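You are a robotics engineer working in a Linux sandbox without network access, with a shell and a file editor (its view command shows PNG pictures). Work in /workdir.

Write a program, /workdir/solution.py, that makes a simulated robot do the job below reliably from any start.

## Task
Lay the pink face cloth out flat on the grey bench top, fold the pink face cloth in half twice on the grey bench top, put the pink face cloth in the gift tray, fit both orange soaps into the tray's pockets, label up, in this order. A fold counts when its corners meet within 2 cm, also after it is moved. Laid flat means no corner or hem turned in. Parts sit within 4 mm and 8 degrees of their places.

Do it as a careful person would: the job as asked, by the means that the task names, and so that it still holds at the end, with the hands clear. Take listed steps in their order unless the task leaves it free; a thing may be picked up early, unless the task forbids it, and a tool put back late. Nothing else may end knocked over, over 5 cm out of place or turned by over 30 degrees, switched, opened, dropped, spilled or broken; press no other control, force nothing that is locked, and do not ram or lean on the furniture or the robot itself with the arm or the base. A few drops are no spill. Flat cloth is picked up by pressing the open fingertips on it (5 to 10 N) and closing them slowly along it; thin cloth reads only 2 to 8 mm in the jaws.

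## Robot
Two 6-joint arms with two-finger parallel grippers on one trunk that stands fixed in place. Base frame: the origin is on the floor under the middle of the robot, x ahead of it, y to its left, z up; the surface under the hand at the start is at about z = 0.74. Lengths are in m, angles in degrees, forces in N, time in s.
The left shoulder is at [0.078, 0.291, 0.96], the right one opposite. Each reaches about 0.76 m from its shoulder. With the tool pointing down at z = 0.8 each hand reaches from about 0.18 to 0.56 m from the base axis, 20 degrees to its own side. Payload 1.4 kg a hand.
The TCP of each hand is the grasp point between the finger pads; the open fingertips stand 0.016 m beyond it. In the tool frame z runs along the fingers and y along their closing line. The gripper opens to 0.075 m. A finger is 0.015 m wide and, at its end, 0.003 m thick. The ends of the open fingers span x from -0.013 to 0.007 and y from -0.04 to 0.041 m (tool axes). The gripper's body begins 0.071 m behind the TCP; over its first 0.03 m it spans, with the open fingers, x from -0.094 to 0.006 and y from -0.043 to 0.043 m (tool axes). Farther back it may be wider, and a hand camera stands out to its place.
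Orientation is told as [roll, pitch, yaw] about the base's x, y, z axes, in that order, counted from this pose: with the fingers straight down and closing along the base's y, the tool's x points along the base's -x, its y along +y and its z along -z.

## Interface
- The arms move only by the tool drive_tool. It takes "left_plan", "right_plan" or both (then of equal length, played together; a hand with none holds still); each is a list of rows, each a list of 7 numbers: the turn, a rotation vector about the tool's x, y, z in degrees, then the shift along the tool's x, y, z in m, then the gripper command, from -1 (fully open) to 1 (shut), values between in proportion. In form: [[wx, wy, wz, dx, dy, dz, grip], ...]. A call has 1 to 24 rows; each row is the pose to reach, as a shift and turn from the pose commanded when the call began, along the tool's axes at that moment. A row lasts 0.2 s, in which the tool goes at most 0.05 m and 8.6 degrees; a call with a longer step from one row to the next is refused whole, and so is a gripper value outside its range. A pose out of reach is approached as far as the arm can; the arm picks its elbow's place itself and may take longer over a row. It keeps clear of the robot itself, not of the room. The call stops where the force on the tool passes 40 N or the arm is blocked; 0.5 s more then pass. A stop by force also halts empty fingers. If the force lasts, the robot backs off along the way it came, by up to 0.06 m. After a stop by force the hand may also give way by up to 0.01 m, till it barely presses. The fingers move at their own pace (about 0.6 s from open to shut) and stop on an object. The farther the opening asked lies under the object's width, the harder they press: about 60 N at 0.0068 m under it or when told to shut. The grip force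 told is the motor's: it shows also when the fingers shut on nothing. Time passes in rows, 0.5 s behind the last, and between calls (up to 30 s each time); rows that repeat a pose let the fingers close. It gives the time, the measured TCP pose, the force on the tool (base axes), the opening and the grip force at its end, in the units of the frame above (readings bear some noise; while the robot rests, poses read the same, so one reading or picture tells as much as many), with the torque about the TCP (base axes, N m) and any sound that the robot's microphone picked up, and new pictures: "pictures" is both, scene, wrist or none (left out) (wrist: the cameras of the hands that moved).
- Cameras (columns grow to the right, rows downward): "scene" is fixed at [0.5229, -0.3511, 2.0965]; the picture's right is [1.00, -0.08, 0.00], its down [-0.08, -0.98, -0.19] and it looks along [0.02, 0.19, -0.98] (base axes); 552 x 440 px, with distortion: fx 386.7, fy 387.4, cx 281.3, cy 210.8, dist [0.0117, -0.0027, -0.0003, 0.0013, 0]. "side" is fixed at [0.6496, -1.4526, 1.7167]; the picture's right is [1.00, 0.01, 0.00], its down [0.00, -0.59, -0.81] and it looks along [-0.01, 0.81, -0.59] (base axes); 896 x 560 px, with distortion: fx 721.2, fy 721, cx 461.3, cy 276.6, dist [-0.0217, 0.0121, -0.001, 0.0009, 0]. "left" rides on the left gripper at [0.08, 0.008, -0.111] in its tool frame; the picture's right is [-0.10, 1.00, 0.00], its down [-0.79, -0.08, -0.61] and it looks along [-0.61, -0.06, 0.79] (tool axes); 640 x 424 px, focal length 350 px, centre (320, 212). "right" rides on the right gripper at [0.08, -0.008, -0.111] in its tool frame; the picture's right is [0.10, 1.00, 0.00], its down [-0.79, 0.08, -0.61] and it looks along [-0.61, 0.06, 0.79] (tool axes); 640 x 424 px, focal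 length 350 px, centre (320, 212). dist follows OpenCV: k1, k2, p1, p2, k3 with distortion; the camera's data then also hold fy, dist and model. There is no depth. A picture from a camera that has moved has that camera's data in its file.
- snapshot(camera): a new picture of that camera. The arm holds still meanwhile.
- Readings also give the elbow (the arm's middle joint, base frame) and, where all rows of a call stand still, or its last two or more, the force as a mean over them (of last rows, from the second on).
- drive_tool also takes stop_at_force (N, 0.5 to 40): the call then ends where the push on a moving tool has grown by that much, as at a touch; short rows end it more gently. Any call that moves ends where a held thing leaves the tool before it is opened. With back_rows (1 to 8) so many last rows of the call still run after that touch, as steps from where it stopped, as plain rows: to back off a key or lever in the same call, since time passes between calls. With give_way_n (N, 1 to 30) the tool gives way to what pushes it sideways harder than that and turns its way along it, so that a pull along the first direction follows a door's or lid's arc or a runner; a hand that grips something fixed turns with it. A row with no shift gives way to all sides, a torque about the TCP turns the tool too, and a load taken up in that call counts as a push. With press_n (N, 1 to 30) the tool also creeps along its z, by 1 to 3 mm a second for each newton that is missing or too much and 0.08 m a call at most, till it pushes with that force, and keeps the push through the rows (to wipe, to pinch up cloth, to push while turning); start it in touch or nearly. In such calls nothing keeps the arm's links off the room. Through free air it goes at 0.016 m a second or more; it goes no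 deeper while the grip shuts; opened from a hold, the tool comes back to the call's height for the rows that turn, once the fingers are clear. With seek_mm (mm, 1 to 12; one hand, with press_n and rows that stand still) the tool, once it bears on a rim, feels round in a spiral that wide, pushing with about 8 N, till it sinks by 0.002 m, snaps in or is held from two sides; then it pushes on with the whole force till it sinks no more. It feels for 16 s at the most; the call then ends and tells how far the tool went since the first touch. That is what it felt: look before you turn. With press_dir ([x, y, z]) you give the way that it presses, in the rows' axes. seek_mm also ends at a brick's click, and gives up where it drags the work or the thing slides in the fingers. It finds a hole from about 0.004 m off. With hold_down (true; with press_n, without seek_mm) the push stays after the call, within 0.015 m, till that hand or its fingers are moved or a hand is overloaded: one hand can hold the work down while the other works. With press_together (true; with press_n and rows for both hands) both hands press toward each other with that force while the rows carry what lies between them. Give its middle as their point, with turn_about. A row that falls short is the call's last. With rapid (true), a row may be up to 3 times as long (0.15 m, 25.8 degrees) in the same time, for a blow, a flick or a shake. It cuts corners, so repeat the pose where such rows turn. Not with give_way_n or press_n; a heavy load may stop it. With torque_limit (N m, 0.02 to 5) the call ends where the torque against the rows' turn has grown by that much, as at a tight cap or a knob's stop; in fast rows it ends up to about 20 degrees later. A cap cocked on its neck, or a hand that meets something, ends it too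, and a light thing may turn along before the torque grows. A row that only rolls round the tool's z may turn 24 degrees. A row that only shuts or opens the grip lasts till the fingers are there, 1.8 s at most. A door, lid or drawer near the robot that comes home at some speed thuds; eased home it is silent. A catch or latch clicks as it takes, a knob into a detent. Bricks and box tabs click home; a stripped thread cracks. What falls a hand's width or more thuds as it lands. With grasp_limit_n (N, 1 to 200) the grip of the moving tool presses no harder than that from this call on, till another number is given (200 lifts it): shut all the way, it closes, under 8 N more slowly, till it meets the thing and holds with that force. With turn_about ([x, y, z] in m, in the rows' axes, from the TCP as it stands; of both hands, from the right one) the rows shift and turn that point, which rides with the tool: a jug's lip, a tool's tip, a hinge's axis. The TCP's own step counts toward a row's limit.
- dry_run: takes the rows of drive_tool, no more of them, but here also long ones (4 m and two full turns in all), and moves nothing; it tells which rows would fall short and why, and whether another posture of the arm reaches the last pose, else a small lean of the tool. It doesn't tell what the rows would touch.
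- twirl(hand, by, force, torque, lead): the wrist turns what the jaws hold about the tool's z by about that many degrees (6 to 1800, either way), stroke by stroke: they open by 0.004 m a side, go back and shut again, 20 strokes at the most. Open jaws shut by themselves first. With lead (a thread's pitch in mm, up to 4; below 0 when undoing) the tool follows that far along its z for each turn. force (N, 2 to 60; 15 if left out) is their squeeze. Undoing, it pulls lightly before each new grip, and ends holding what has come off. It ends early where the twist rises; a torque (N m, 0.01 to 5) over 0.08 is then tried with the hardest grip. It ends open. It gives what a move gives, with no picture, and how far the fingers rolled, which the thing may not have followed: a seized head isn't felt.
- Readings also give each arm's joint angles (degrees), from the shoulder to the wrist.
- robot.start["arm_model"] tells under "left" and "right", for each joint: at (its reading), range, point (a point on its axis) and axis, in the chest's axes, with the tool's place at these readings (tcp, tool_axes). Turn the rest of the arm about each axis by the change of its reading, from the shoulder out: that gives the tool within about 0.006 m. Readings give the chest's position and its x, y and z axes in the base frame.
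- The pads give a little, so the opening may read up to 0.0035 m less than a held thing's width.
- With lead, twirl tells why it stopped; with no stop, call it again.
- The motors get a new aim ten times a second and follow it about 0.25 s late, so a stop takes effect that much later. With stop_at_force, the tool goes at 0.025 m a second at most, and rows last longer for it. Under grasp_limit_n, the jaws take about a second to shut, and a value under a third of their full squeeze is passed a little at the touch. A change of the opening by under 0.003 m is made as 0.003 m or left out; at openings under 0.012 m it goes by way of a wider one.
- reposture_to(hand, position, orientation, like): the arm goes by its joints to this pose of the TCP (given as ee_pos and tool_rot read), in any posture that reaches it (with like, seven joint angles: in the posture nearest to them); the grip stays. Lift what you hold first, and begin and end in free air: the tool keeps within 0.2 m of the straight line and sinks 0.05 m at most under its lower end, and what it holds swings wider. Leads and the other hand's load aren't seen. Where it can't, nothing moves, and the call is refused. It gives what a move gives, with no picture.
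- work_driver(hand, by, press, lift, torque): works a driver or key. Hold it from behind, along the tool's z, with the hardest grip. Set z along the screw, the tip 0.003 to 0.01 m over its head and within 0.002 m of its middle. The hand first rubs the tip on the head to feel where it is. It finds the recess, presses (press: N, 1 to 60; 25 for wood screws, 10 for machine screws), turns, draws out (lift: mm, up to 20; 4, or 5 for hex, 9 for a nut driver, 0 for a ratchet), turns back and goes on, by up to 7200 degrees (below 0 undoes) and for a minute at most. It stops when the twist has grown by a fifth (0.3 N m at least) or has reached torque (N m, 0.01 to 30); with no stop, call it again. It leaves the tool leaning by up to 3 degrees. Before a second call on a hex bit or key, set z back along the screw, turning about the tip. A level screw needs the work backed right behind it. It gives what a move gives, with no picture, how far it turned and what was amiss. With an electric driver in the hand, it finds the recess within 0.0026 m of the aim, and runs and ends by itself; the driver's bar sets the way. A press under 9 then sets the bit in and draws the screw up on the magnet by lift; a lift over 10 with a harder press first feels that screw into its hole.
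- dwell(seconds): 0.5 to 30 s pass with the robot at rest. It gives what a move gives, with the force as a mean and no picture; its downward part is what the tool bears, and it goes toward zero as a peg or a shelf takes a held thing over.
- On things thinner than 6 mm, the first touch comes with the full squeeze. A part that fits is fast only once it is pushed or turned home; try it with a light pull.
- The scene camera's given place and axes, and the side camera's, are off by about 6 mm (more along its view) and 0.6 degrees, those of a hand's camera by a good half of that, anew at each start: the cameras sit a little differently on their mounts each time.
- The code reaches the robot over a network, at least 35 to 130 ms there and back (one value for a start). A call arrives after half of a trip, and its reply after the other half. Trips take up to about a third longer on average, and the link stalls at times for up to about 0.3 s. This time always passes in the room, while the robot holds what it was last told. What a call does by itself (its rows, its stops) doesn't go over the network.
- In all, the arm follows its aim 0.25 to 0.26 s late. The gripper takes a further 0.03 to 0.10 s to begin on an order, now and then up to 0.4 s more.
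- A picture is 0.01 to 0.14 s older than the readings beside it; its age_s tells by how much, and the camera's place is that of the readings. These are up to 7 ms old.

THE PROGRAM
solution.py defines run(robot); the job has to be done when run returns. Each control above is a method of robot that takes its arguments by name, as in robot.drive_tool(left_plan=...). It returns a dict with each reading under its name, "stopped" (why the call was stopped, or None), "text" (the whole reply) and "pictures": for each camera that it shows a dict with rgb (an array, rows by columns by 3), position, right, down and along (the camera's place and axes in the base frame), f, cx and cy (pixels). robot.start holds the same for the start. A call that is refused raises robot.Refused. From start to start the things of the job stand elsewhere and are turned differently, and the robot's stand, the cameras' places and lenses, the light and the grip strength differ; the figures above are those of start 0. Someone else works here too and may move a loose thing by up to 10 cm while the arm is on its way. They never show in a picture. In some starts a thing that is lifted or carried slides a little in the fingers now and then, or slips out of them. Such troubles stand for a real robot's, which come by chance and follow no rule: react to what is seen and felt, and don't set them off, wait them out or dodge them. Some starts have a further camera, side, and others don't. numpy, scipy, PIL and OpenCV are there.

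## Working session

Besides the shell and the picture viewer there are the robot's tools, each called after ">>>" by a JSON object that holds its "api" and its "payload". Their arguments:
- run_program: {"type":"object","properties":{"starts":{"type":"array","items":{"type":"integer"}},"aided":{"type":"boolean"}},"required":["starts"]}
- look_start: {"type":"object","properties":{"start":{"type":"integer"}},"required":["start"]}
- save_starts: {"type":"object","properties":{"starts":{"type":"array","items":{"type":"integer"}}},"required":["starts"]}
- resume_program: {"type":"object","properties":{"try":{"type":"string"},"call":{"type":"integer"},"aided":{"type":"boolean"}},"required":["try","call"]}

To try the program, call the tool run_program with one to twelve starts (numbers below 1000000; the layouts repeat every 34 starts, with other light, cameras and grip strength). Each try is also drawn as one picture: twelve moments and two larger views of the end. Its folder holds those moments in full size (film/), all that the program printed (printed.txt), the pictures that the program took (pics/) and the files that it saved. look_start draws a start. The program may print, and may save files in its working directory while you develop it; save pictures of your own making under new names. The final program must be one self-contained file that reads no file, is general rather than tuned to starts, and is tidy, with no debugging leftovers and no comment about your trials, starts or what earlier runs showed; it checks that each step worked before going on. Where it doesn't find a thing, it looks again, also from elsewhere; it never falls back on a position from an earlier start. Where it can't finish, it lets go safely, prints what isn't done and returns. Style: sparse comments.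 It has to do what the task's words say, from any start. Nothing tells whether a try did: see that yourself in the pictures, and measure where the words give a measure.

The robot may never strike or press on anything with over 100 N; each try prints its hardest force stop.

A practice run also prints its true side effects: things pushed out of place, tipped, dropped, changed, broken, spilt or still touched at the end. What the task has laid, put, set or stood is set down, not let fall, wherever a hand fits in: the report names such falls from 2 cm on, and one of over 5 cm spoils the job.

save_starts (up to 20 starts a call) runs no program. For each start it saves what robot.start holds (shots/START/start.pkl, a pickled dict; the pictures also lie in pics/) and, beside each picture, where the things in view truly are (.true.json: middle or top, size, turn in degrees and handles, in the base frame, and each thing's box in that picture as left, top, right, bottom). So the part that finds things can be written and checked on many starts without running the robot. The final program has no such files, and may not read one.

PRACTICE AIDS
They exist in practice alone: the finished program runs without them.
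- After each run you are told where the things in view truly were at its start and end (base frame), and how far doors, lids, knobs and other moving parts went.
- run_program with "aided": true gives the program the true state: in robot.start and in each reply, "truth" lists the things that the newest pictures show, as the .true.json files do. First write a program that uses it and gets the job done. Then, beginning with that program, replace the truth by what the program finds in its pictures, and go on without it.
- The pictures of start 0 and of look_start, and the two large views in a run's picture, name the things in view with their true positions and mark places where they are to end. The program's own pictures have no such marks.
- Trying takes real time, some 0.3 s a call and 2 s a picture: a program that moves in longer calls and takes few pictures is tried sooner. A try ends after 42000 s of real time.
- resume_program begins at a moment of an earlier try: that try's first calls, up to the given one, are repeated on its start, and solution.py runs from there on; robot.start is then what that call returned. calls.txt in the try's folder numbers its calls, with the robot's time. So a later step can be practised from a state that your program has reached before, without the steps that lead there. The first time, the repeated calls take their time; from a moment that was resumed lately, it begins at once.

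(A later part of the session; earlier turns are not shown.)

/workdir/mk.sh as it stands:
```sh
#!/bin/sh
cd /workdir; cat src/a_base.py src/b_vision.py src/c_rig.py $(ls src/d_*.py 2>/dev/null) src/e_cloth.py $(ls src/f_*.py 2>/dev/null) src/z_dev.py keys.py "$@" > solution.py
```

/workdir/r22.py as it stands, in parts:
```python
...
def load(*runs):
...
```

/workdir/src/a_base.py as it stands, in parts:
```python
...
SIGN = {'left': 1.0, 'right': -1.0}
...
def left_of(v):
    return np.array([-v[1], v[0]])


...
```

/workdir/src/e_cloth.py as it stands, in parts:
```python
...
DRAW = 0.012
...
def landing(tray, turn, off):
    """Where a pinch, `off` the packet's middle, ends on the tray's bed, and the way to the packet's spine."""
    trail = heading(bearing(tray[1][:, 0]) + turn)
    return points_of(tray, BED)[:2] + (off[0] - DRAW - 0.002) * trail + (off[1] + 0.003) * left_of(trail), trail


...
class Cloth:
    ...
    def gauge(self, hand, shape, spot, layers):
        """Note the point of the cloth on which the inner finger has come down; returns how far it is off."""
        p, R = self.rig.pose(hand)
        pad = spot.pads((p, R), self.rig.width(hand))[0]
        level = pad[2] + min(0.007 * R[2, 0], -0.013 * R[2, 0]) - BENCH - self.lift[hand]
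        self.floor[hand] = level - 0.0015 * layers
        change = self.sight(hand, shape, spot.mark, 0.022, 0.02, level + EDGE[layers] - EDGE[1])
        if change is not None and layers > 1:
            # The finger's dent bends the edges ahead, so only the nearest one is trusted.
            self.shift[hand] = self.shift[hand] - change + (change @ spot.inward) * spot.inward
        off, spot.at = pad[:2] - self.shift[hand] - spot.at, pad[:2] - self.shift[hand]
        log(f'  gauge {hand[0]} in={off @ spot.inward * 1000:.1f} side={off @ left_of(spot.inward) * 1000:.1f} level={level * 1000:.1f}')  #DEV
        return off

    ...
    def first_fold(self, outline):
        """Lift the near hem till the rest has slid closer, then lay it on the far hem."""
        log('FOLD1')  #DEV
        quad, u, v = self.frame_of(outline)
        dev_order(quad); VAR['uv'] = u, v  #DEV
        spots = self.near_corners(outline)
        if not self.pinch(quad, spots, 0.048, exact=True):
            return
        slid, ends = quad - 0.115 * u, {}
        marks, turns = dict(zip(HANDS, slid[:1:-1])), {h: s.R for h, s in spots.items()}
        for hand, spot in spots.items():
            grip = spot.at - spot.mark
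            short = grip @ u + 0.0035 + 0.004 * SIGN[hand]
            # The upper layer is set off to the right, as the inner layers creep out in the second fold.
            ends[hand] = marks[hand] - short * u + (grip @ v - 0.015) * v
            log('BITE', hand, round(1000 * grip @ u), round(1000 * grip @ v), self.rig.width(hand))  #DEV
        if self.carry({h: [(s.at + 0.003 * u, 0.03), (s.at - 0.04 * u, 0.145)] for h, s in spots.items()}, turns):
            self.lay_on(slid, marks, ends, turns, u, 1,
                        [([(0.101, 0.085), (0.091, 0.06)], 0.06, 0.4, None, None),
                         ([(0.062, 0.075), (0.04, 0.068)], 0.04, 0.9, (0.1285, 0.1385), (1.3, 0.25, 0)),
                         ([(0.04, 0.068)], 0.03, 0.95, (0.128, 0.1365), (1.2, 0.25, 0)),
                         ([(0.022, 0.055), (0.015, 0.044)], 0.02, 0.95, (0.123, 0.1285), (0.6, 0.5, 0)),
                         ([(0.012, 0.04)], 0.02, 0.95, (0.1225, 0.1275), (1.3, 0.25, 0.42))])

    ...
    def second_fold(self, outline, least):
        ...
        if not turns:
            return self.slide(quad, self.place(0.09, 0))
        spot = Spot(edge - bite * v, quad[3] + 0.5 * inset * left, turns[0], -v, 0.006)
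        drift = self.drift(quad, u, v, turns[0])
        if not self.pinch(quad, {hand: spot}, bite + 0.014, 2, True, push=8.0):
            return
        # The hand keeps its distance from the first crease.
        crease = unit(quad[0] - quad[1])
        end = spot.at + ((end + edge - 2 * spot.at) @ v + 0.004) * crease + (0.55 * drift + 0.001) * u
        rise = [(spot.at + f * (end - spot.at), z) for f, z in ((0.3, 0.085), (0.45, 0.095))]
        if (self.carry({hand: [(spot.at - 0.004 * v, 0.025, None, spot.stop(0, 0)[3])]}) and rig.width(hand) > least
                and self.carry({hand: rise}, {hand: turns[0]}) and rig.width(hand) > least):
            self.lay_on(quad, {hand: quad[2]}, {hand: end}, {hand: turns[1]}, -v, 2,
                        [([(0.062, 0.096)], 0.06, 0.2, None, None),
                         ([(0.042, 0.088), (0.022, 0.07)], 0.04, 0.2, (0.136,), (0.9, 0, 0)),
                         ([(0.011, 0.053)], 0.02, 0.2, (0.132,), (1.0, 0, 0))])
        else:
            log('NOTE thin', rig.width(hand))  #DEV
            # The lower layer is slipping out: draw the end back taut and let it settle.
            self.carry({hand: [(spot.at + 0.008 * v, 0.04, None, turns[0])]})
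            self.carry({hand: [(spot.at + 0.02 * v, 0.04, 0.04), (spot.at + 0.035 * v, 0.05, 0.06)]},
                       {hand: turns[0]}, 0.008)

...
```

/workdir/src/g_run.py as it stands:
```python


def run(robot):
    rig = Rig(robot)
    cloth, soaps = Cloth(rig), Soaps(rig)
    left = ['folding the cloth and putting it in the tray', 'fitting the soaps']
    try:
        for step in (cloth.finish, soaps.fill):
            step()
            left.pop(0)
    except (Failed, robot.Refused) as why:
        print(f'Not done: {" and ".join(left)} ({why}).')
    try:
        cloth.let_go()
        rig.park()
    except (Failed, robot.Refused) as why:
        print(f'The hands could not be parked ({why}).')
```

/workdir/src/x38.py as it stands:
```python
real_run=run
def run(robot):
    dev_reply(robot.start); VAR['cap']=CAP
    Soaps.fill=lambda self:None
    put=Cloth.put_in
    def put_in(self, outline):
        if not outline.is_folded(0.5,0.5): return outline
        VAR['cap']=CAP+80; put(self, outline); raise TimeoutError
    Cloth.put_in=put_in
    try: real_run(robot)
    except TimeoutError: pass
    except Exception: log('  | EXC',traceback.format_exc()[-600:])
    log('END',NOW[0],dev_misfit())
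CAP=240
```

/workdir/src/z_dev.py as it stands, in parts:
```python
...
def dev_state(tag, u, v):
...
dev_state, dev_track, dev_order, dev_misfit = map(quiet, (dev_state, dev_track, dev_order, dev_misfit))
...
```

```bash
cd /workdir; cp src/e_cloth.py v/e_cloth_072.py; python3 - <<'E'
import re
s=open('src/e_cloth.py').read()
def rep(a,b):
    global s
    assert s.count(a)==1,(a,s.count(a)); s=s.replace(a,b)
rep("(off[0] - DRAW - 0.002) * trail + (off[1] + 0.003)","(off[0] - 0.004) * trail + (off[1] + 0.006)")
rep("short = grip @ u + 0.0035 + 0.004 * SIGN[hand]","short = grip @ u + 0.0052 + 0.0068 * SIGN[hand]")
rep("(0.1285, 0.1385)","(0.1307, 0.138)"); rep("(0.128, 0.1365)","(0.1302, 0.136)"); rep("(0.123, 0.1285)","(0.1252, 0.128)"); rep("(0.1225, 0.1275)","(0.1247, 0.127)")
rep("@ v + 0.004) * crease + (0.55 * drift + 0.001) * u","@ v + 0.0025) * crease + (0.55 * drift + 0.002) * u")
rep("(0.136,)","(0.1352,)"); rep("(0.132,)","(0.1312,)")
open('src/e_cloth.py','w').write(s)
E
ls shots | tr '\n' ' '; ls shots/18 shots/18/pics; cat shots/18/pics/*scene.true.json | head -c 2500; ls runs | grep -E "start(18|52|86|120|222)$"; cat src/c_rig.py
```

```text
0 1 10 11 12 13 14 15 16 17 18 19 2 20 21 22 23 24 25 26 27 28 29 3 30 31 32 33 36 38 39 4 44 5 500 501 502 503 504 505 506 507 508 509 510 511 512 513 514 515 516 517 518 519 53 6 63 7 8 9 shots/18:
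pics
start.pkl

shots/18/pics:
000_left.json
000_left.png
000_left.true.json
000_right.json
000_right.png
000_right.true.json
000_scene.json
000_scene.png
000_scene.true.json
000_side.json
000_side.png
000_side.true.json
{"time_s": 0.0, "things": [{"name": "pink face cloth", "centre": [0.242, 0.672, 0.758], "corners": [[0.162, 0.574, 0.745], [0.369, 0.7, 0.759], [0.286, 0.744, 0.757], [0.14, 0.649, 0.749]], "top_z": 0.792, "own_corners": [[0.217, 0.686, 0.743], [0.162, 0.574, 0.745], [0.208, 0.58, 0.764], [0.345, 0.669, 0.744]], "lies_open": 0.37, "box": [194, 329, 263, 375]}, {"name": "grey bench top", "top": [0.583, 0.329, 0.74], "size": [1.18, 0.78], "yaw": -45.0}, {"name": "gift tray", "top": [0.588, 0.155, 0.745], "size": [0.194, 0.194], "yaw": -43.0}, {"name": "wooden gift tray", "centre": [0.61, 0.133, 0.756], "size": [0.268, 0.206, 0.032], "yaw": -43.0, "tilt": 0, "foot_top_z": [0.74, 0.772], "box": [208, 140, 271, 215]}, {"name": "lemongrass guest soap", "centre": [0.439, 0.045, 0.754], "size": [0.052, 0.04, 0.02], "yaw": -56.0, "tilt": 0, "foot_top_z": [0.744, 0.764], "box": [281, 177, 292, 191]}, {"name": "lemongrass guest soap", "centre": [0.482, -0.02, 0.754], "size": [0.052, 0.04, 0.02], "yaw": -56.0, "tilt": 0, "foot_top_z": [0.744, 0.764], "box": [282, 159, 293, 173]}, {"name": "white soap tray", "centre": [0.46, 0.013, 0.744], "size": [0.17, 0.066, 0.008], "yaw": -56.0, "tilt": 0, "foot_top_z": [0.74, 0.748], "box": [278, 155, 296, 197]}]}058_start222
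# ---------------------------------------------------------------- motion

class Arm:
    """What one arm was told, what it is meant to do, and how it lags."""

    def __init__(self, pose, width):
        self.sent = self.goal = pose
        self.width = width
        self.adrift = False
        self.side = np.zeros(6)
        self.lead = np.array([-FRICTION, FRICTION])
        self.mounts = []
        self.grey = None


class Rig:
    """Moves the hands through absolute poses, leading each joint by its friction."""

    def __init__(self, robot):
        self.robot = robot
        self.reply = robot.start
        self.scene = None, None
        self.has_side = 'side' in self.reply.get('pictures', {})
        self.arms = {h: Arm(self.pose(h), 0.0 if self.squeeze(h) > 3 else self.width(h)) for h in HANDS}
        for hand in HANDS:
            if hand in self.reply.get('pictures', {}):
                self.hand_view(hand)

    def pose(self, hand):
        R = Rot.from_euler('xyz', self.reply[hand + '_tool_rot'], degrees=True).as_matrix() @ DOWN
        return np.array(self.reply[hand + '_ee_pos'], float), R

    def width(self, hand):
        return self.reply[hand + '_width']

    def squeeze(self, hand):
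        return self.reply[hand + '_finger_force']

    def aims(self, hand, poses, push):
        arm = self.arms[hand]
        before, aims = inverse(hand, *arm.goal), []
        for p, R, width in poses:
            q = inverse(hand, p, R)
            if q is not None and before is not None:
                arm.side = np.clip(arm.side + (q - before) / math.radians(0.25), -1, 1)
                lead = arm.lead.mean(0) + arm.side * (arm.lead[1] - arm.lead[0]) / 2
                if push:
                    lead = lead - push * forward(hand, q)[2][2] / STIFFNESS
                p, R, _ = forward(hand, q + lead)
            aims.append((p, R, width))
            before = q
        return aims

    @staticmethod
    def subdivide(starts, paths, step, degrees):
        rows, now = {h: [] for h in paths}, dict(starts)
        for stops in zip(*paths.values()):
            legs, count = {}, 1
            for hand, stop in zip(paths, stops):
                p0, R0, w0 = now[hand]
                now[hand] = p, R, w = [old if new is None else new for old, new in zip(now[hand], stop)]
                legs[hand] = p0, R0, w0, p - p0, turn_between(R0, R), w - w0
                count = max(count, math.ceil(norm(p - p0) / step - 1e-6),
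                            math.ceil(math.degrees(norm(legs[hand][4])) / degrees - 1e-6))
            for hand, (p0, R0, w0, dp, dr, dw) in legs.items():
                rows[hand] += [(p0 + f * dp, R0 @ turn_of(f * dr), w0 + f * dw)
                               for f in np.arange(1, count + 1) / count]
        return rows

    def plans(self, rows):
        plans = {}
        for hand, poses in rows.items():
            (p0, R0), before = self.arms[hand].sent, np.zeros(3)
            plan = plans[hand + '_plan'] = []
            for p, R, width in poses:
                turn = np.degrees(turn_between(R0, R))
                before = min((turn, turn - 360 * unit(turn)), key=lambda t: norm(t - before))
                plan.append(np.r_[before, R0.T @ (p - p0), np.clip(round(1 - 2 * width / SPAN, 4), -1, 1)].tolist())
        return plans

    def feasible(self, rows):
        sparse = {h: r[::-math.ceil(len(r) / 24)][::-1] for h, r in rows.items()}
        text = self.robot.dry_run(**self.plans(sparse))['text']
        if 'fall short' in text: log('  | DRY', text[:200])  #DEV
        return 'fall short' not in text

    def move(self, paths, step=0.03, push=0.0, hold=0, check=False, pictures=None, **options):
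        """Play paths of (position, orientation, opening), None keeping a value; True if not cut short."""
        arms = {h: self.arms[h] for h in paths}
        sides = {h: a.side for h, a in arms.items()}
        pace = 3 if options.get('rapid') else 1
        poses = self.subdivide({h: (*a.goal, a.width) for h, a in arms.items()}, paths, step, 7.5 * pace)
        aims = {h: self.aims(h, poses[h], push) for h in arms}
        rows = self.subdivide({h: (*a.sent, a.width) for h, a in arms.items()}, aims, 0.049 * pace, 8.4 * pace)
        if check and not self.feasible(rows):
            for hand, arm in arms.items():
                arm.side = sides[hand]
            return False
        rows = {h: r + r[-1:] * hold for h, r in rows.items()}
        left = len(next(iter(rows.values())))
        while left:
            done = min(left, 24)
            extra = {'pictures': pictures} if pictures and done == left else {}
            self.reply = self.robot.drive_tool(**self.plans({h: r[:done] for h, r in rows.items()}),
                                               **options, **extra)
            dev_reply(self.reply)  #DEV
            short = re.findall(r'out of reach.*?row (\d+).*?short by ([\d.]+) m', self.reply['text'])
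            if short:
                done = min(int(row) for row, _ in short)
            for hand, arm in arms.items():
                *arm.sent, arm.width = rows[hand][done - 1]
                arm.adrift |= bool(short)
            if self.reply['stopped'] or any(float(by) > 0.003 for _, by in short):
                for hand, arm in arms.items():
                    arm.goal, arm.side = self.pose(hand), np.zeros(6)
                    if self.reply['stopped']:
                        arm.sent = arm.goal
                return False
            rows, left = {h: r[done:] for h, r in rows.items()}, left - done
        for hand, arm in arms.items():
            arm.goal = poses[hand][-1][:2]
        return True

    def stay(self, hands, rows=1, **options):
        return self.move({h: [(None, None, None)] * rows for h in hands}, **options)

    def grip(self, hands, width, **options):
        return self.move({h: [(None, None, width)] for h in hands}, **options)

    def travel(self, goals, width=None, then=None, **options):
        """Go to poses through free air along the joints' own arcs, and on through `then`."""
        paths = {}
        for hand, goal in goals.items():
            q0, q1 = inverse(hand, *self.arms[hand].goal), inverse(hand, *goal)
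            paths[hand] = [(*goal, width)] if q0 is None else (q0, q1)
        count = 1
        for hand, ends in paths.items():
            if len(ends) == 2:
                (p0, R0), (p1, R1) = self.arms[hand].goal, goals[hand]
                count = max(count, math.ceil(norm(p1 - p0) / 0.037),
                            math.ceil(math.degrees(norm(turn_between(R0, R1))) / 7))
        for hand, ends in paths.items():
            if len(ends) == 2:
                floor = min(self.arms[hand].goal[0][2], goals[hand][0][2])
                steps = [forward(hand, ends[0] + (ends[1] - ends[0]) * k / count)[:2] for k in range(1, count + 1)]
                paths[hand] = [(np.r_[p[:2], max(p[2], floor)], R, width) for p, R in steps]
            else:
                paths[hand] = ends * count
            paths[hand] += then[hand] if then else []
        return self.move(paths, step=0.044, check=True, **options)

    def settle(self, hands, within=0.002, tries=3, **options):
        """Work off what the joints' friction has left of the error."""
        for _ in range(tries):
            astray = []
            for hand in hands:
                arm, now = self.arms[hand], self.pose(hand)
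                if norm(now[0] - arm.goal[0]) < within and norm(turn_between(now[1], arm.goal[1])) < 0.02:
                    continue
                wanted, reached = inverse(hand, *arm.goal), inverse(hand, *now)
                if wanted is None or reached is None:
                    continue
                astray.append(hand)
                for j, error in enumerate(wanted - reached):
                    if abs(error) > math.radians(0.07):
                        if abs(arm.side[j]) > 0.9:
                            arm.lead[int(arm.side[j] > 0), j] += 0.9 * error
                        arm.side[j] = math.copysign(1, error)
                arm.lead = np.clip(arm.lead, np.array([-FRICTION, FRICTION]) - 0.025,
                                   np.array([-FRICTION, FRICTION]) + 0.025)
            if not astray:
                break
            self.stay(hands, 2, **options)

    def rise(self, hands, height, width=None):
        """Straight up until the fingertips are that high."""
        paths = {}
        for hand in hands:
            p, R = self.arms[hand].goal
            end = tips(p, R)
            if end[2] < BENCH + height - 0.002:
                paths[hand] = [(*leaning(hand, end[:2], height, R), width)]
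        return self.move(paths) if paths else True

    def park(self, hands=HANDS):
        """Out of the way at the sides, with open fingers."""
        goals = {}
        for hand in hands:
            R = tool(55 * SIGN[hand])
            goal = over((0.21, 0.53 * SIGN[hand]), 0.17, R), R
            if norm(self.arms[hand].goal[0] - goal[0]) > 0.01:
                goals[hand] = goal
        self.rise(goals, 0.1)
        if goals and not self.travel(goals, SPAN):
            for hand in goals:
                self.arms[hand].adrift = True
        for hand, (p, R) in goals.items():
            arm = self.arms[hand]
            if arm.adrift:
                rpy = Rot.from_matrix(R @ DOWN).as_euler('xyz', degrees=True)
                try:
                    self.reply = self.robot.reposture_to(hand=hand, position=p.tolist(), orientation=rpy.tolist())
                except self.robot.Refused:
                    continue
                dev_show(self, hand, 'reposture')  #DEV
                arm.sent = arm.goal = self.pose(hand) if self.reply['stopped'] else (p, R)
                arm.side, arm.adrift = np.zeros(6), False

    def hand_view(self, hand):
        """The hand camera's picture in the last reply, placed by the fingertips that it shows."""
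        if hand not in self.reply.get('pictures', {}):
            self.stay([hand], pictures='wrist')
        arm, view = self.arms[hand], View(self.reply['pictures'][hand])
        p, R = self.pose(hand)
        if self.width(hand) > 0.035 and self.squeeze(hand) < 2:
            error = view.mount_error(p, R, self.width(hand))
            if error is not None:
                arm.mounts.append(error)
        if arm.mounts:
            view.at = view.at + R @ np.median(arm.mounts, 0)
        view.hide_gripper(p, R, self.width(hand))
        view.balance()
        return view

    def fixed_view(self, camera='scene'):
        reply = self.robot.snapshot(camera=camera)
        dev_reply(reply)  #DEV
        view = View(reply['pictures'][camera])
        ahead = [[0.3, -0.3, BENCH], [0.75, -0.3, BENCH], [0.75, 0.35, BENCH], [0.3, 0.35, BENCH]]
        region = cv2.fillConvexPoly(np.zeros_like(view.seen), view.pixels(ahead).astype(np.int32), 1)
        view.balance(region > 0)
        return view

    def outlooks(self):
        """Views of the bench: the scene camera's first, then those from elsewhere."""
        self.park()
        if self.scene[0] is not self.reply:
            self.scene = self.reply, self.fixed_view()
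        yield self.scene[1]
        yield self.fixed_view()
        if self.has_side:
            yield self.fixed_view('side')
        for y in (0.25, 0.0):
            for hand in HANDS:
                R = tool(0, 55)
                if self.travel({hand: leaning(hand, (0.4, y * SIGN[hand]), 0.4, R)}, hold=1, pictures='wrist'):
                    view = self.hand_view(hand)
                    self.park()
                    yield view

    def search(self, finder, what):
        for view in self.outlooks():
            found = finder(view)
            if found:
                return found
        raise Failed(f'{what} is not to be seen')
```

>>> {"api": "look_start", "payload": {"start": 18}}

```text
time_s: 0.0
left_ee_pos: [0.2624, 0.3805, 1.0233]
left_tool_rot: [-0.2, -0.1, -0.7]
left_wrist_force: [-0.3, -0.7, 0.1]
left_torque: [0.0, -0.02, -0.02]
left_width: 0.075
left_finger_force: 0.0
left_joint angles: [-18.1, -2.2, 0.0, 96.9, 85.3, 89.8, -18.9]
left_elbow: [0.069, 0.3031, 1.2241]
right_ee_pos: [0.3164, -0.3467, 0.9583]
right_tool_rot: [-0.4, 0.9, -0.5]
right_wrist_force: [0.2, -0.2, 1.2]
right_torque: [0.0, -0.03, 0.0]
right_width: 0.075
right_finger_force: 0.1
right_joint angles: [-8.6, 7.9, 0.0, 101.2, 71.8, 90.5, -8.1]
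right_elbow: [0.116, -0.308, 1.2211]
chest position: [-0.0, -0.0001, 0.9601]
chest axes: [[1.0, 0.0, 0.0], [0.0, 1.0, 0.0], [0.0, 0.0, 1.0]]
pictures: runs/073_start18/pics/000_scene.png, runs/073_start18/pics/000_right.png, runs/073_start18/pics/000_left.png, runs/073_start18/pics/000_side.png
```

View /workdir/runs/073_start18/pics/000_scene.png

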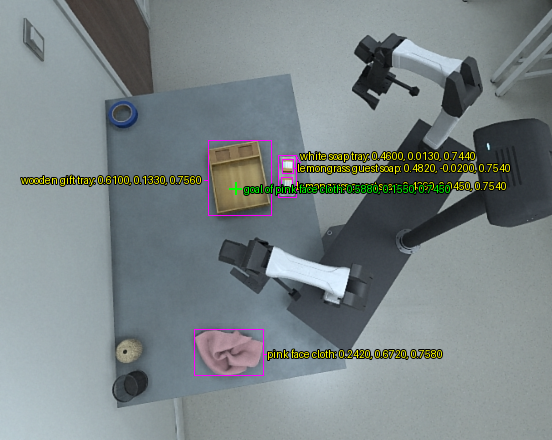

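View /workdir/runs/073_start18/pics/000_side.png

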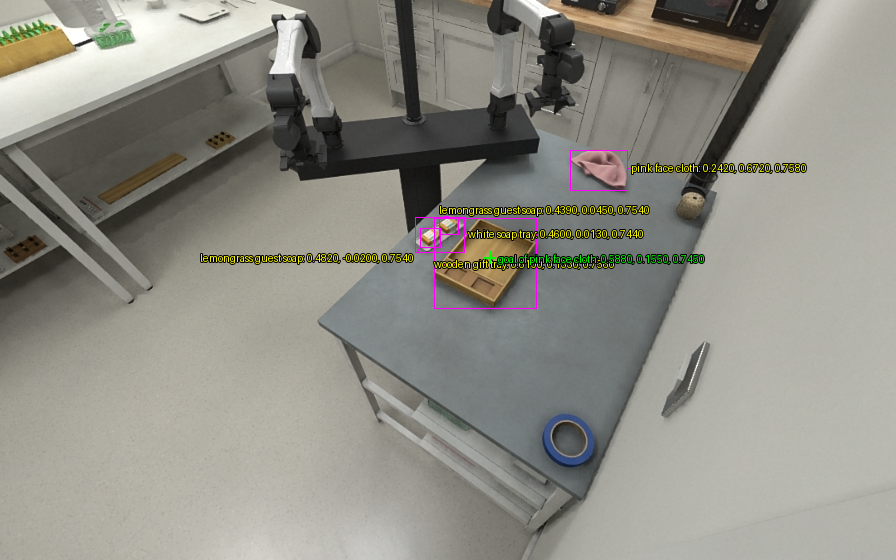

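```bash
cd /workdir; cat src/a_base.py; python3 - <<'E'
import json
for k in range(34):
    t={x['name']:x for x in json.load(open(f'shots/{k}/pics/000_scene.true.json'))['things']}
    b=t['grey bench top']; c=t.get('pink face cloth'); w=t['wooden gift tray']; s=t['white soap tray']
    print(k,'bench',b['top'][:2],b['yaw'],'cloth',c and c['centre'][:2],'tray',w['centre'][:2],w['yaw'],'dish',s['centre'][:2],s['yaw'])
E
```

```text
"""Spread a face cloth, fold it twice, lay it in the gift tray and seat two soaps."""
import itertools
import math
import re

import cv2
import numpy as np
from scipy.optimize import least_squares
from scipy.spatial.transform import Rotation as Rot

BENCH = 0.74
TIP = 0.016
SPAN = 0.075
CLOTH = 0.265
SIGN = {'left': 1.0, 'right': -1.0}
HANDS = tuple(SIGN)
UP = np.array([0.0, 0.0, 1.0])
DOWN = np.diag([-1.0, 1.0, -1.0])


class Failed(Exception):
    """A step that did not work."""


# ---------------------------------------------------------------- geometry

def norm(v):
    return float(np.linalg.norm(v))


def unit(v):
    return np.asarray(v, float) / max(norm(v), 1e-9)


def bearing(v):
    return math.degrees(math.atan2(v[1], v[0]))


def heading(a):
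    return np.array([math.cos(math.radians(a)), math.sin(math.radians(a))])


def left_of(v):
    return np.array([-v[1], v[0]])


def wrap(a, period=360):
    return (a + period / 2) % period - period / 2


def rx(a):
    c, s = math.cos(a), math.sin(a)
    return np.array([[1, 0, 0], [0, c, -s], [0, s, c]])


def ry(a):
    c, s = math.cos(a), math.sin(a)
    return np.array([[c, 0, s], [0, 1, 0], [-s, 0, c]])


def rz(a):
    c, s = math.cos(a), math.sin(a)
    return np.array([[c, -s, 0], [s, c, 0], [0, 0, 1]])


def turn_of(vector):
    return cv2.Rodrigues(np.asarray(vector, float))[0]


def turn_between(a, b):
    return Rot.from_matrix(a.T @ b).as_rotvec()


def tool(yaw, pitch=0.0, roll=0.0):
    """Fingers down and closing across `yaw`; pitch points them along it, roll to its left."""
    return rz(math.radians(yaw)) @ rx(math.radians(roll)) @ ry(-math.radians(pitch)) @ DOWN


def over(xy, height, R):
    """TCP position that has the fingertips `height` above the bench at xy."""
    return np.array([xy[0], xy[1], BENCH + height]) - TIP * R[:, 2]


def tips(p, R):
    return p + TIP * R[:, 2]


# ---------------------------------------------------------------- arm model

UPPER, FORE, WRIST, BEND = 0.264, 0.2522, 0.0737, math.radians(13.76)
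HAND = np.array([0.044, 0.0, 0.1666])
LIMITS = np.radians([[-144, 169], [-84, 114], [38, 171], [-82, 82], [7, 173], [-112, 112]])
STIFFNESS = np.array([80.0, 80.0, 80.0, 10.0, 10.0, 10.0])
FRICTION = np.radians([0.3, 1.2, 0.9, 0.65, 0.4, 0.55])
# Spheres round the gripper, the wrist and the camera: tool x, y, z and radius.
BULK = np.array([[0, 0.03, 0, 0.012], [0, -0.03, 0, 0.012], [-0.02, 0.04, -0.09, 0.022],
                 [-0.02, -0.04, -0.09, 0.022], [-0.06, 0, -0.095, 0.045],
                 [-0.044, 0, -0.1666, 0.069], [0.09, 0, -0.111, 0.02]])
PLATFORM = np.array([0.175, 0.41, 0.865])


def base_of(hand):
    return np.array([0.06, 0.3 * SIGN[hand], 0.96])


def forward(hand, q):
    """TCP position, orientation and position Jacobian at joint angles q."""
    s = SIGN[hand]
    A = rz(-s * q[0])

    def link(a):
        return A[:, 0] * math.sin(a) + UP * math.cos(a)

    shoulder = base_of(hand) + 0.02 * A[:, 0]
    elbow = shoulder + UPPER * link(q[1])
    knuckle = elbow + FORE * link(q[1] + q[2] - BEND)
    pitch = q[1] + q[2] + q[3]
    wrist = knuckle + WRIST * link(pitch)
    B = A @ ry(pitch - math.pi)
    C = B @ rx(s * (q[4] - math.pi / 2))
    R = C @ rz(s * q[5]) @ DOWN
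    p = wrist + R @ HAND
    axes = np.array([-s * UP, A[:, 1], A[:, 1], A[:, 1], s * B[:, 0], s * C[:, 2]])
    points = np.array([base_of(hand), shoulder, elbow, knuckle, wrist, wrist])
    return p, R, np.cross(axes, p - points).T


def inverse(hand, p, R):
    s = SIGN[hand]
    w = p - R @ HAND - base_of(hand)
    azimuth = math.atan2(w[1], w[0])
    M = rz(-azimuth) @ R @ DOWN
    pitch = math.atan2(M[0, 2], M[2, 2]) + math.pi
    x = math.hypot(w[0], w[1]) - 0.02 - WRIST * math.sin(pitch)
    z = w[2] - WRIST * math.cos(pitch)
    k = (x * x + z * z - UPPER ** 2 - FORE ** 2) / (2 * UPPER * FORE)
    if abs(k) > 1:
        return None
    bend = math.acos(k)
    lift = math.atan2(x, z) - math.atan2(FORE * math.sin(bend), UPPER + FORE * k)
    side = math.asin(-max(-1.0, min(1.0, M[1, 2])))
    return np.array([-s * azimuth, lift, bend + BEND, pitch - lift - bend - BEND,
                     s * side + math.pi / 2, s * math.atan2(M[1, 0], M[1, 1])])


def reaches(hand, p, R):
    q = inverse(hand, p, R)
    if q is None or (q < LIMITS[:, 0]).any() or (q > LIMITS[:, 1]).any():
        return False
    centres = p + BULK[:, :3] @ R.T
    beyond = np.maximum(np.c_[centres[:, 0], abs(centres[:, 1]), centres[:, 2]] - PLATFORM, 0)
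    post = np.linalg.norm(centres[:, :2] - base_of(hand)[:2], axis=1) - 0.06
    return bool((np.minimum(np.linalg.norm(beyond, axis=1), post) > BULK[:, 3]).all())


def gap_between(a, b):
    """Free room between two grippers at poses a and b."""
    ca, cb = a[0] + BULK[:, :3] @ a[1].T, b[0] + BULK[:, :3] @ b[1].T
    return float((np.linalg.norm(ca[:, None] - cb, axis=2) - BULK[:, 3, None] - BULK[:, 3]).min())


def leaning(hand, xy, height, R):
    """The pose nearest to R with the fingertips at a place, leaning as far as the reach needs."""
    out = unit(np.asarray(xy) - base_of(hand)[:2])
    axis = np.array([out[1], -out[0], 0])
    for twist in (0, 10, -10, 20, -20, 35, -35):
        for tilt in [*range(0, 76, 2), *range(-2, -30, -2)]:
            Q = turn_of(axis * math.radians(tilt)) @ rz(math.radians(twist)) @ R
            if reaches(hand, over(xy, height, Q), Q):
                return over(xy, height, Q), Q
    raise Failed(f'the {hand} hand cannot reach [{xy[0]:.2f}, {xy[1]:.2f}]')


def grasps(hand, xy, wanted, slack=0):
    """Ways to set the fingertips down at xy, near one of the (yaw, roll) wanted: (cost, orientation)."""
    found = []
    margin = 0.012 * unit(np.asarray(xy) - base_of(hand)[:2])
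    for rank, (yaw, roll) in enumerate(wanted):
        for off in range(-slack, slack + 1, 10 if slack > 20 else 5):
            for pitch in range(-32, 37, 4):
                R = tool(yaw + off, pitch, roll)
                if all(reaches(hand, over(xy + k * margin, z, R), R) for k, z in ((-0.5, -0.02), (1, 0), (1, 0.04))):
                    found.append((abs(off) + 0.7 * abs(pitch) + 12 * rank, R))
    return sorted(found, key=lambda f: f[0])


def across(direction):
    """Both ways of closing the fingers across a direction."""
    return [(bearing(direction), 0), (bearing(direction) + 180, 0)]


def along(inward, lean):
    """Both ways of closing the fingers along a direction, pointing into it by `lean`."""
    return [(bearing(inward) - 90, lean), (bearing(inward) + 90, -lean)]


def yaw_of(R):
    return bearing(R[:, 1]) - 90


def pitch_of(R):
    return math.degrees(math.asin(R[:2, 2] @ heading(yaw_of(R))))


0 bench [0.595, -0.13] -90.0 cloth [0.621, 0.231] tray [0.521, -0.184] 151.0 dish [0.275, -0.274] -98.0
1 bench [0.545, -0.18] -90.0 cloth [0.524, 0.221] tray [0.406, -0.315] -84.0 dish [0.24, -0.32] -90.0
2 bench [0.595, -0.13] -90.0 cloth [0.692, 0.328] tray [0.54, -0.198] 169.0 dish [0.277, -0.274] -97.0
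3 bench [0.545, -0.18] -90.0 cloth [0.609, 0.209] tray [0.475, -0.211] -136.0 dish [0.24, -0.295] -84.0
4 bench [0.545, -0.18] -90.0 cloth [0.625, 0.208] tray [0.444, -0.238] -79.0 dish [0.239, -0.306] -87.0
5 bench [0.595, -0.03] -90.0 cloth [0.594, 0.407] tray [0.547, -0.215] -109.0 dish [0.295, -0.142] -91.0
6 bench [0.545, -0.18] -90.0 cloth [0.563, 0.284] tray [0.459, -0.257] -167.0 dish [0.227, -0.264] -102.0
7 bench [0.545, -0.13] -90.0 cloth [0.592, 0.236] tray [0.499, -0.31] -116.0 dish [0.244, -0.261] -95.0
8 bench [0.545, -0.18] -90.0 cloth [0.598, 0.228] tray [0.452, -0.33] 159.0 dish [0.23, -0.323] -98.0
9 bench [0.595, -0.03] -90.0 cloth [0.583, 0.406] tray [0.527, -0.076] -146.0 dish [0.285, -0.144] -103.0
10 bench [0.595, -0.03] -90.0 cloth [0.613, 0.449] tray [0.534, -0.204] -140.0 dish [0.279, -0.167] -98.0
11 bench [0.595, -0.18] -90.0 cloth [0.587, 0.236] tray [0.495, -0.323] -78.0 dish [0.295, -0.319] -99.0
12 bench [0.545, -0.08] -90.0 cloth [0.586, 0.335] tray [0.431, -0.242] -77.0 dish [0.236, -0.192] -98.0
13 bench [0.645, -0.13] -90.0 cloth [0.623, 0.338] tray [0.527, -0.177] -79.0 dish [0.325, -0.219] -106.0
14 bench [0.645, -0.23] -90.0 cloth [0.64, 0.214] tray [0.578, -0.39] 135.0 dish [0.329, -0.334] -91.0
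15 bench [0.545, -0.08] -90.0 cloth [0.576, 0.357] tray [0.446, -0.144] -107.0 dish [0.247, -0.21] -91.0
16 bench [0.595, -0.23] -90.0 cloth [0.574, 0.228] tray [0.502, -0.452] -158.0 dish [0.29, -0.37] -90.0
17 bench [0.595, -0.23] -90.0 cloth [0.605, 0.187] tray [0.513, -0.35] -177.0 dish [0.297, -0.347] -85.0
18 bench [0.583, 0.329] -45.0 cloth [0.242, 0.672] tray [0.61, 0.133] -43.0 dish [0.46, 0.013] -56.0
19 bench [0.595, -0.03] -90.0 cloth [0.591, 0.442] tray [0.488, -0.251] 72.0 dish [0.285, -0.17] -100.0
20 bench [0.595, -0.18] -90.0 cloth [0.581, 0.247] tray [0.473, -0.296] -90.0 dish [0.274, -0.3] -102.0
21 bench [0.545, -0.13] -90.0 cloth [0.557, 0.273] tray [0.495, -0.313] -108.0 dish [0.235, -0.251] -89.0
22 bench [0.545, -0.13] -90.0 cloth [0.577, 0.281] tray [0.459, -0.32] 144.0 dish [0.24, -0.27] -90.0
23 bench [0.595, -0.23] -90.0 cloth [0.656, 0.208] tray [0.523, -0.386] -137.0 dish [0.285, -0.365] -90.0
24 bench [0.545, -0.08] -90.0 cloth [0.573, 0.309] tray [0.487, -0.13] -164.0 dish [0.232, -0.204] -91.0
25 bench [0.545, -0.08] -90.0 cloth [0.635, 0.331] tray [0.463, -0.247] -176.0 dish [0.247, -0.222] -88.0
26 bench [0.545, -0.18] -90.0 cloth [0.571, 0.231] tray [0.422, -0.36] 76.0 dish [0.234, -0.317] -95.0
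27 bench [0.545, -0.18] -90.0 cloth [0.587, 0.232] tray [0.458, -0.272] -113.0 dish [0.236, -0.299] -83.0
28 bench [0.645, -0.03] -90.0 cloth [0.61, 0.4] tray [0.558, -0.226] 106.0 dish [0.344, -0.146] -92.0
29 bench [0.545, -0.23] -90.0 cloth [0.549, 0.19] tray [0.42, -0.436] 90.0 dish [0.233, -0.344] -114.0
30 bench [0.545, -0.18] -90.0 cloth [0.565, 0.276] tray [0.452, -0.372] 103.0 dish [0.238, -0.303] -77.0
31 bench [0.545, -0.03] -90.0 cloth [0.588, 0.396] tray [0.458, -0.142] -106.0 dish [0.246, -0.171] -98.0
32 bench [0.545, -0.13] -90.0 cloth [0.489, 0.306] tray [0.481, -0.244] 162.0 dish [0.248, -0.265] -94.0
33 bench [0.545, -0.13] -90.0 cloth [0.558, 0.271] tray [0.445, -0.273] -119.0 dish [0.223, -0.274] -103.0
```

```bash
cd /workdir; python3 - <<'E'
s=open('src/e_cloth.py').read()
a="        off, spot.at = pad[:2] - self.shift[hand] - spot.at, pad[:2] - self.shift[hand]\n"
assert a in s
s=s.replace(a,a+"        if layers == 4: dev_state('pressed', self.spine, left_of(self.spine))  #DEV\n")
open('src/e_cloth.py','w').write(s)
E
./mk.sh src/g_run.py src/x38.py; W=0.0104 SEQ="[0,1,2,3,4,4,6]" python3 fake.py 4 | tail -3; grep EXC -A12 log.txt; tail -3 log.txt
```

```text
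4 249.79999999999984
ST stow B[25, 157] C[162, 156] D[134, 37] max=225 z [3, 3, 6, 2] A [-17, -696] top 53 t=250
BED along -69.0 73.0 across -69.0 73.0 area 0.274 overhang -0.024 tray [ 0.445 -0.244]
END 249.79999999999984  tray [0.444, -0.238] -79.0
```

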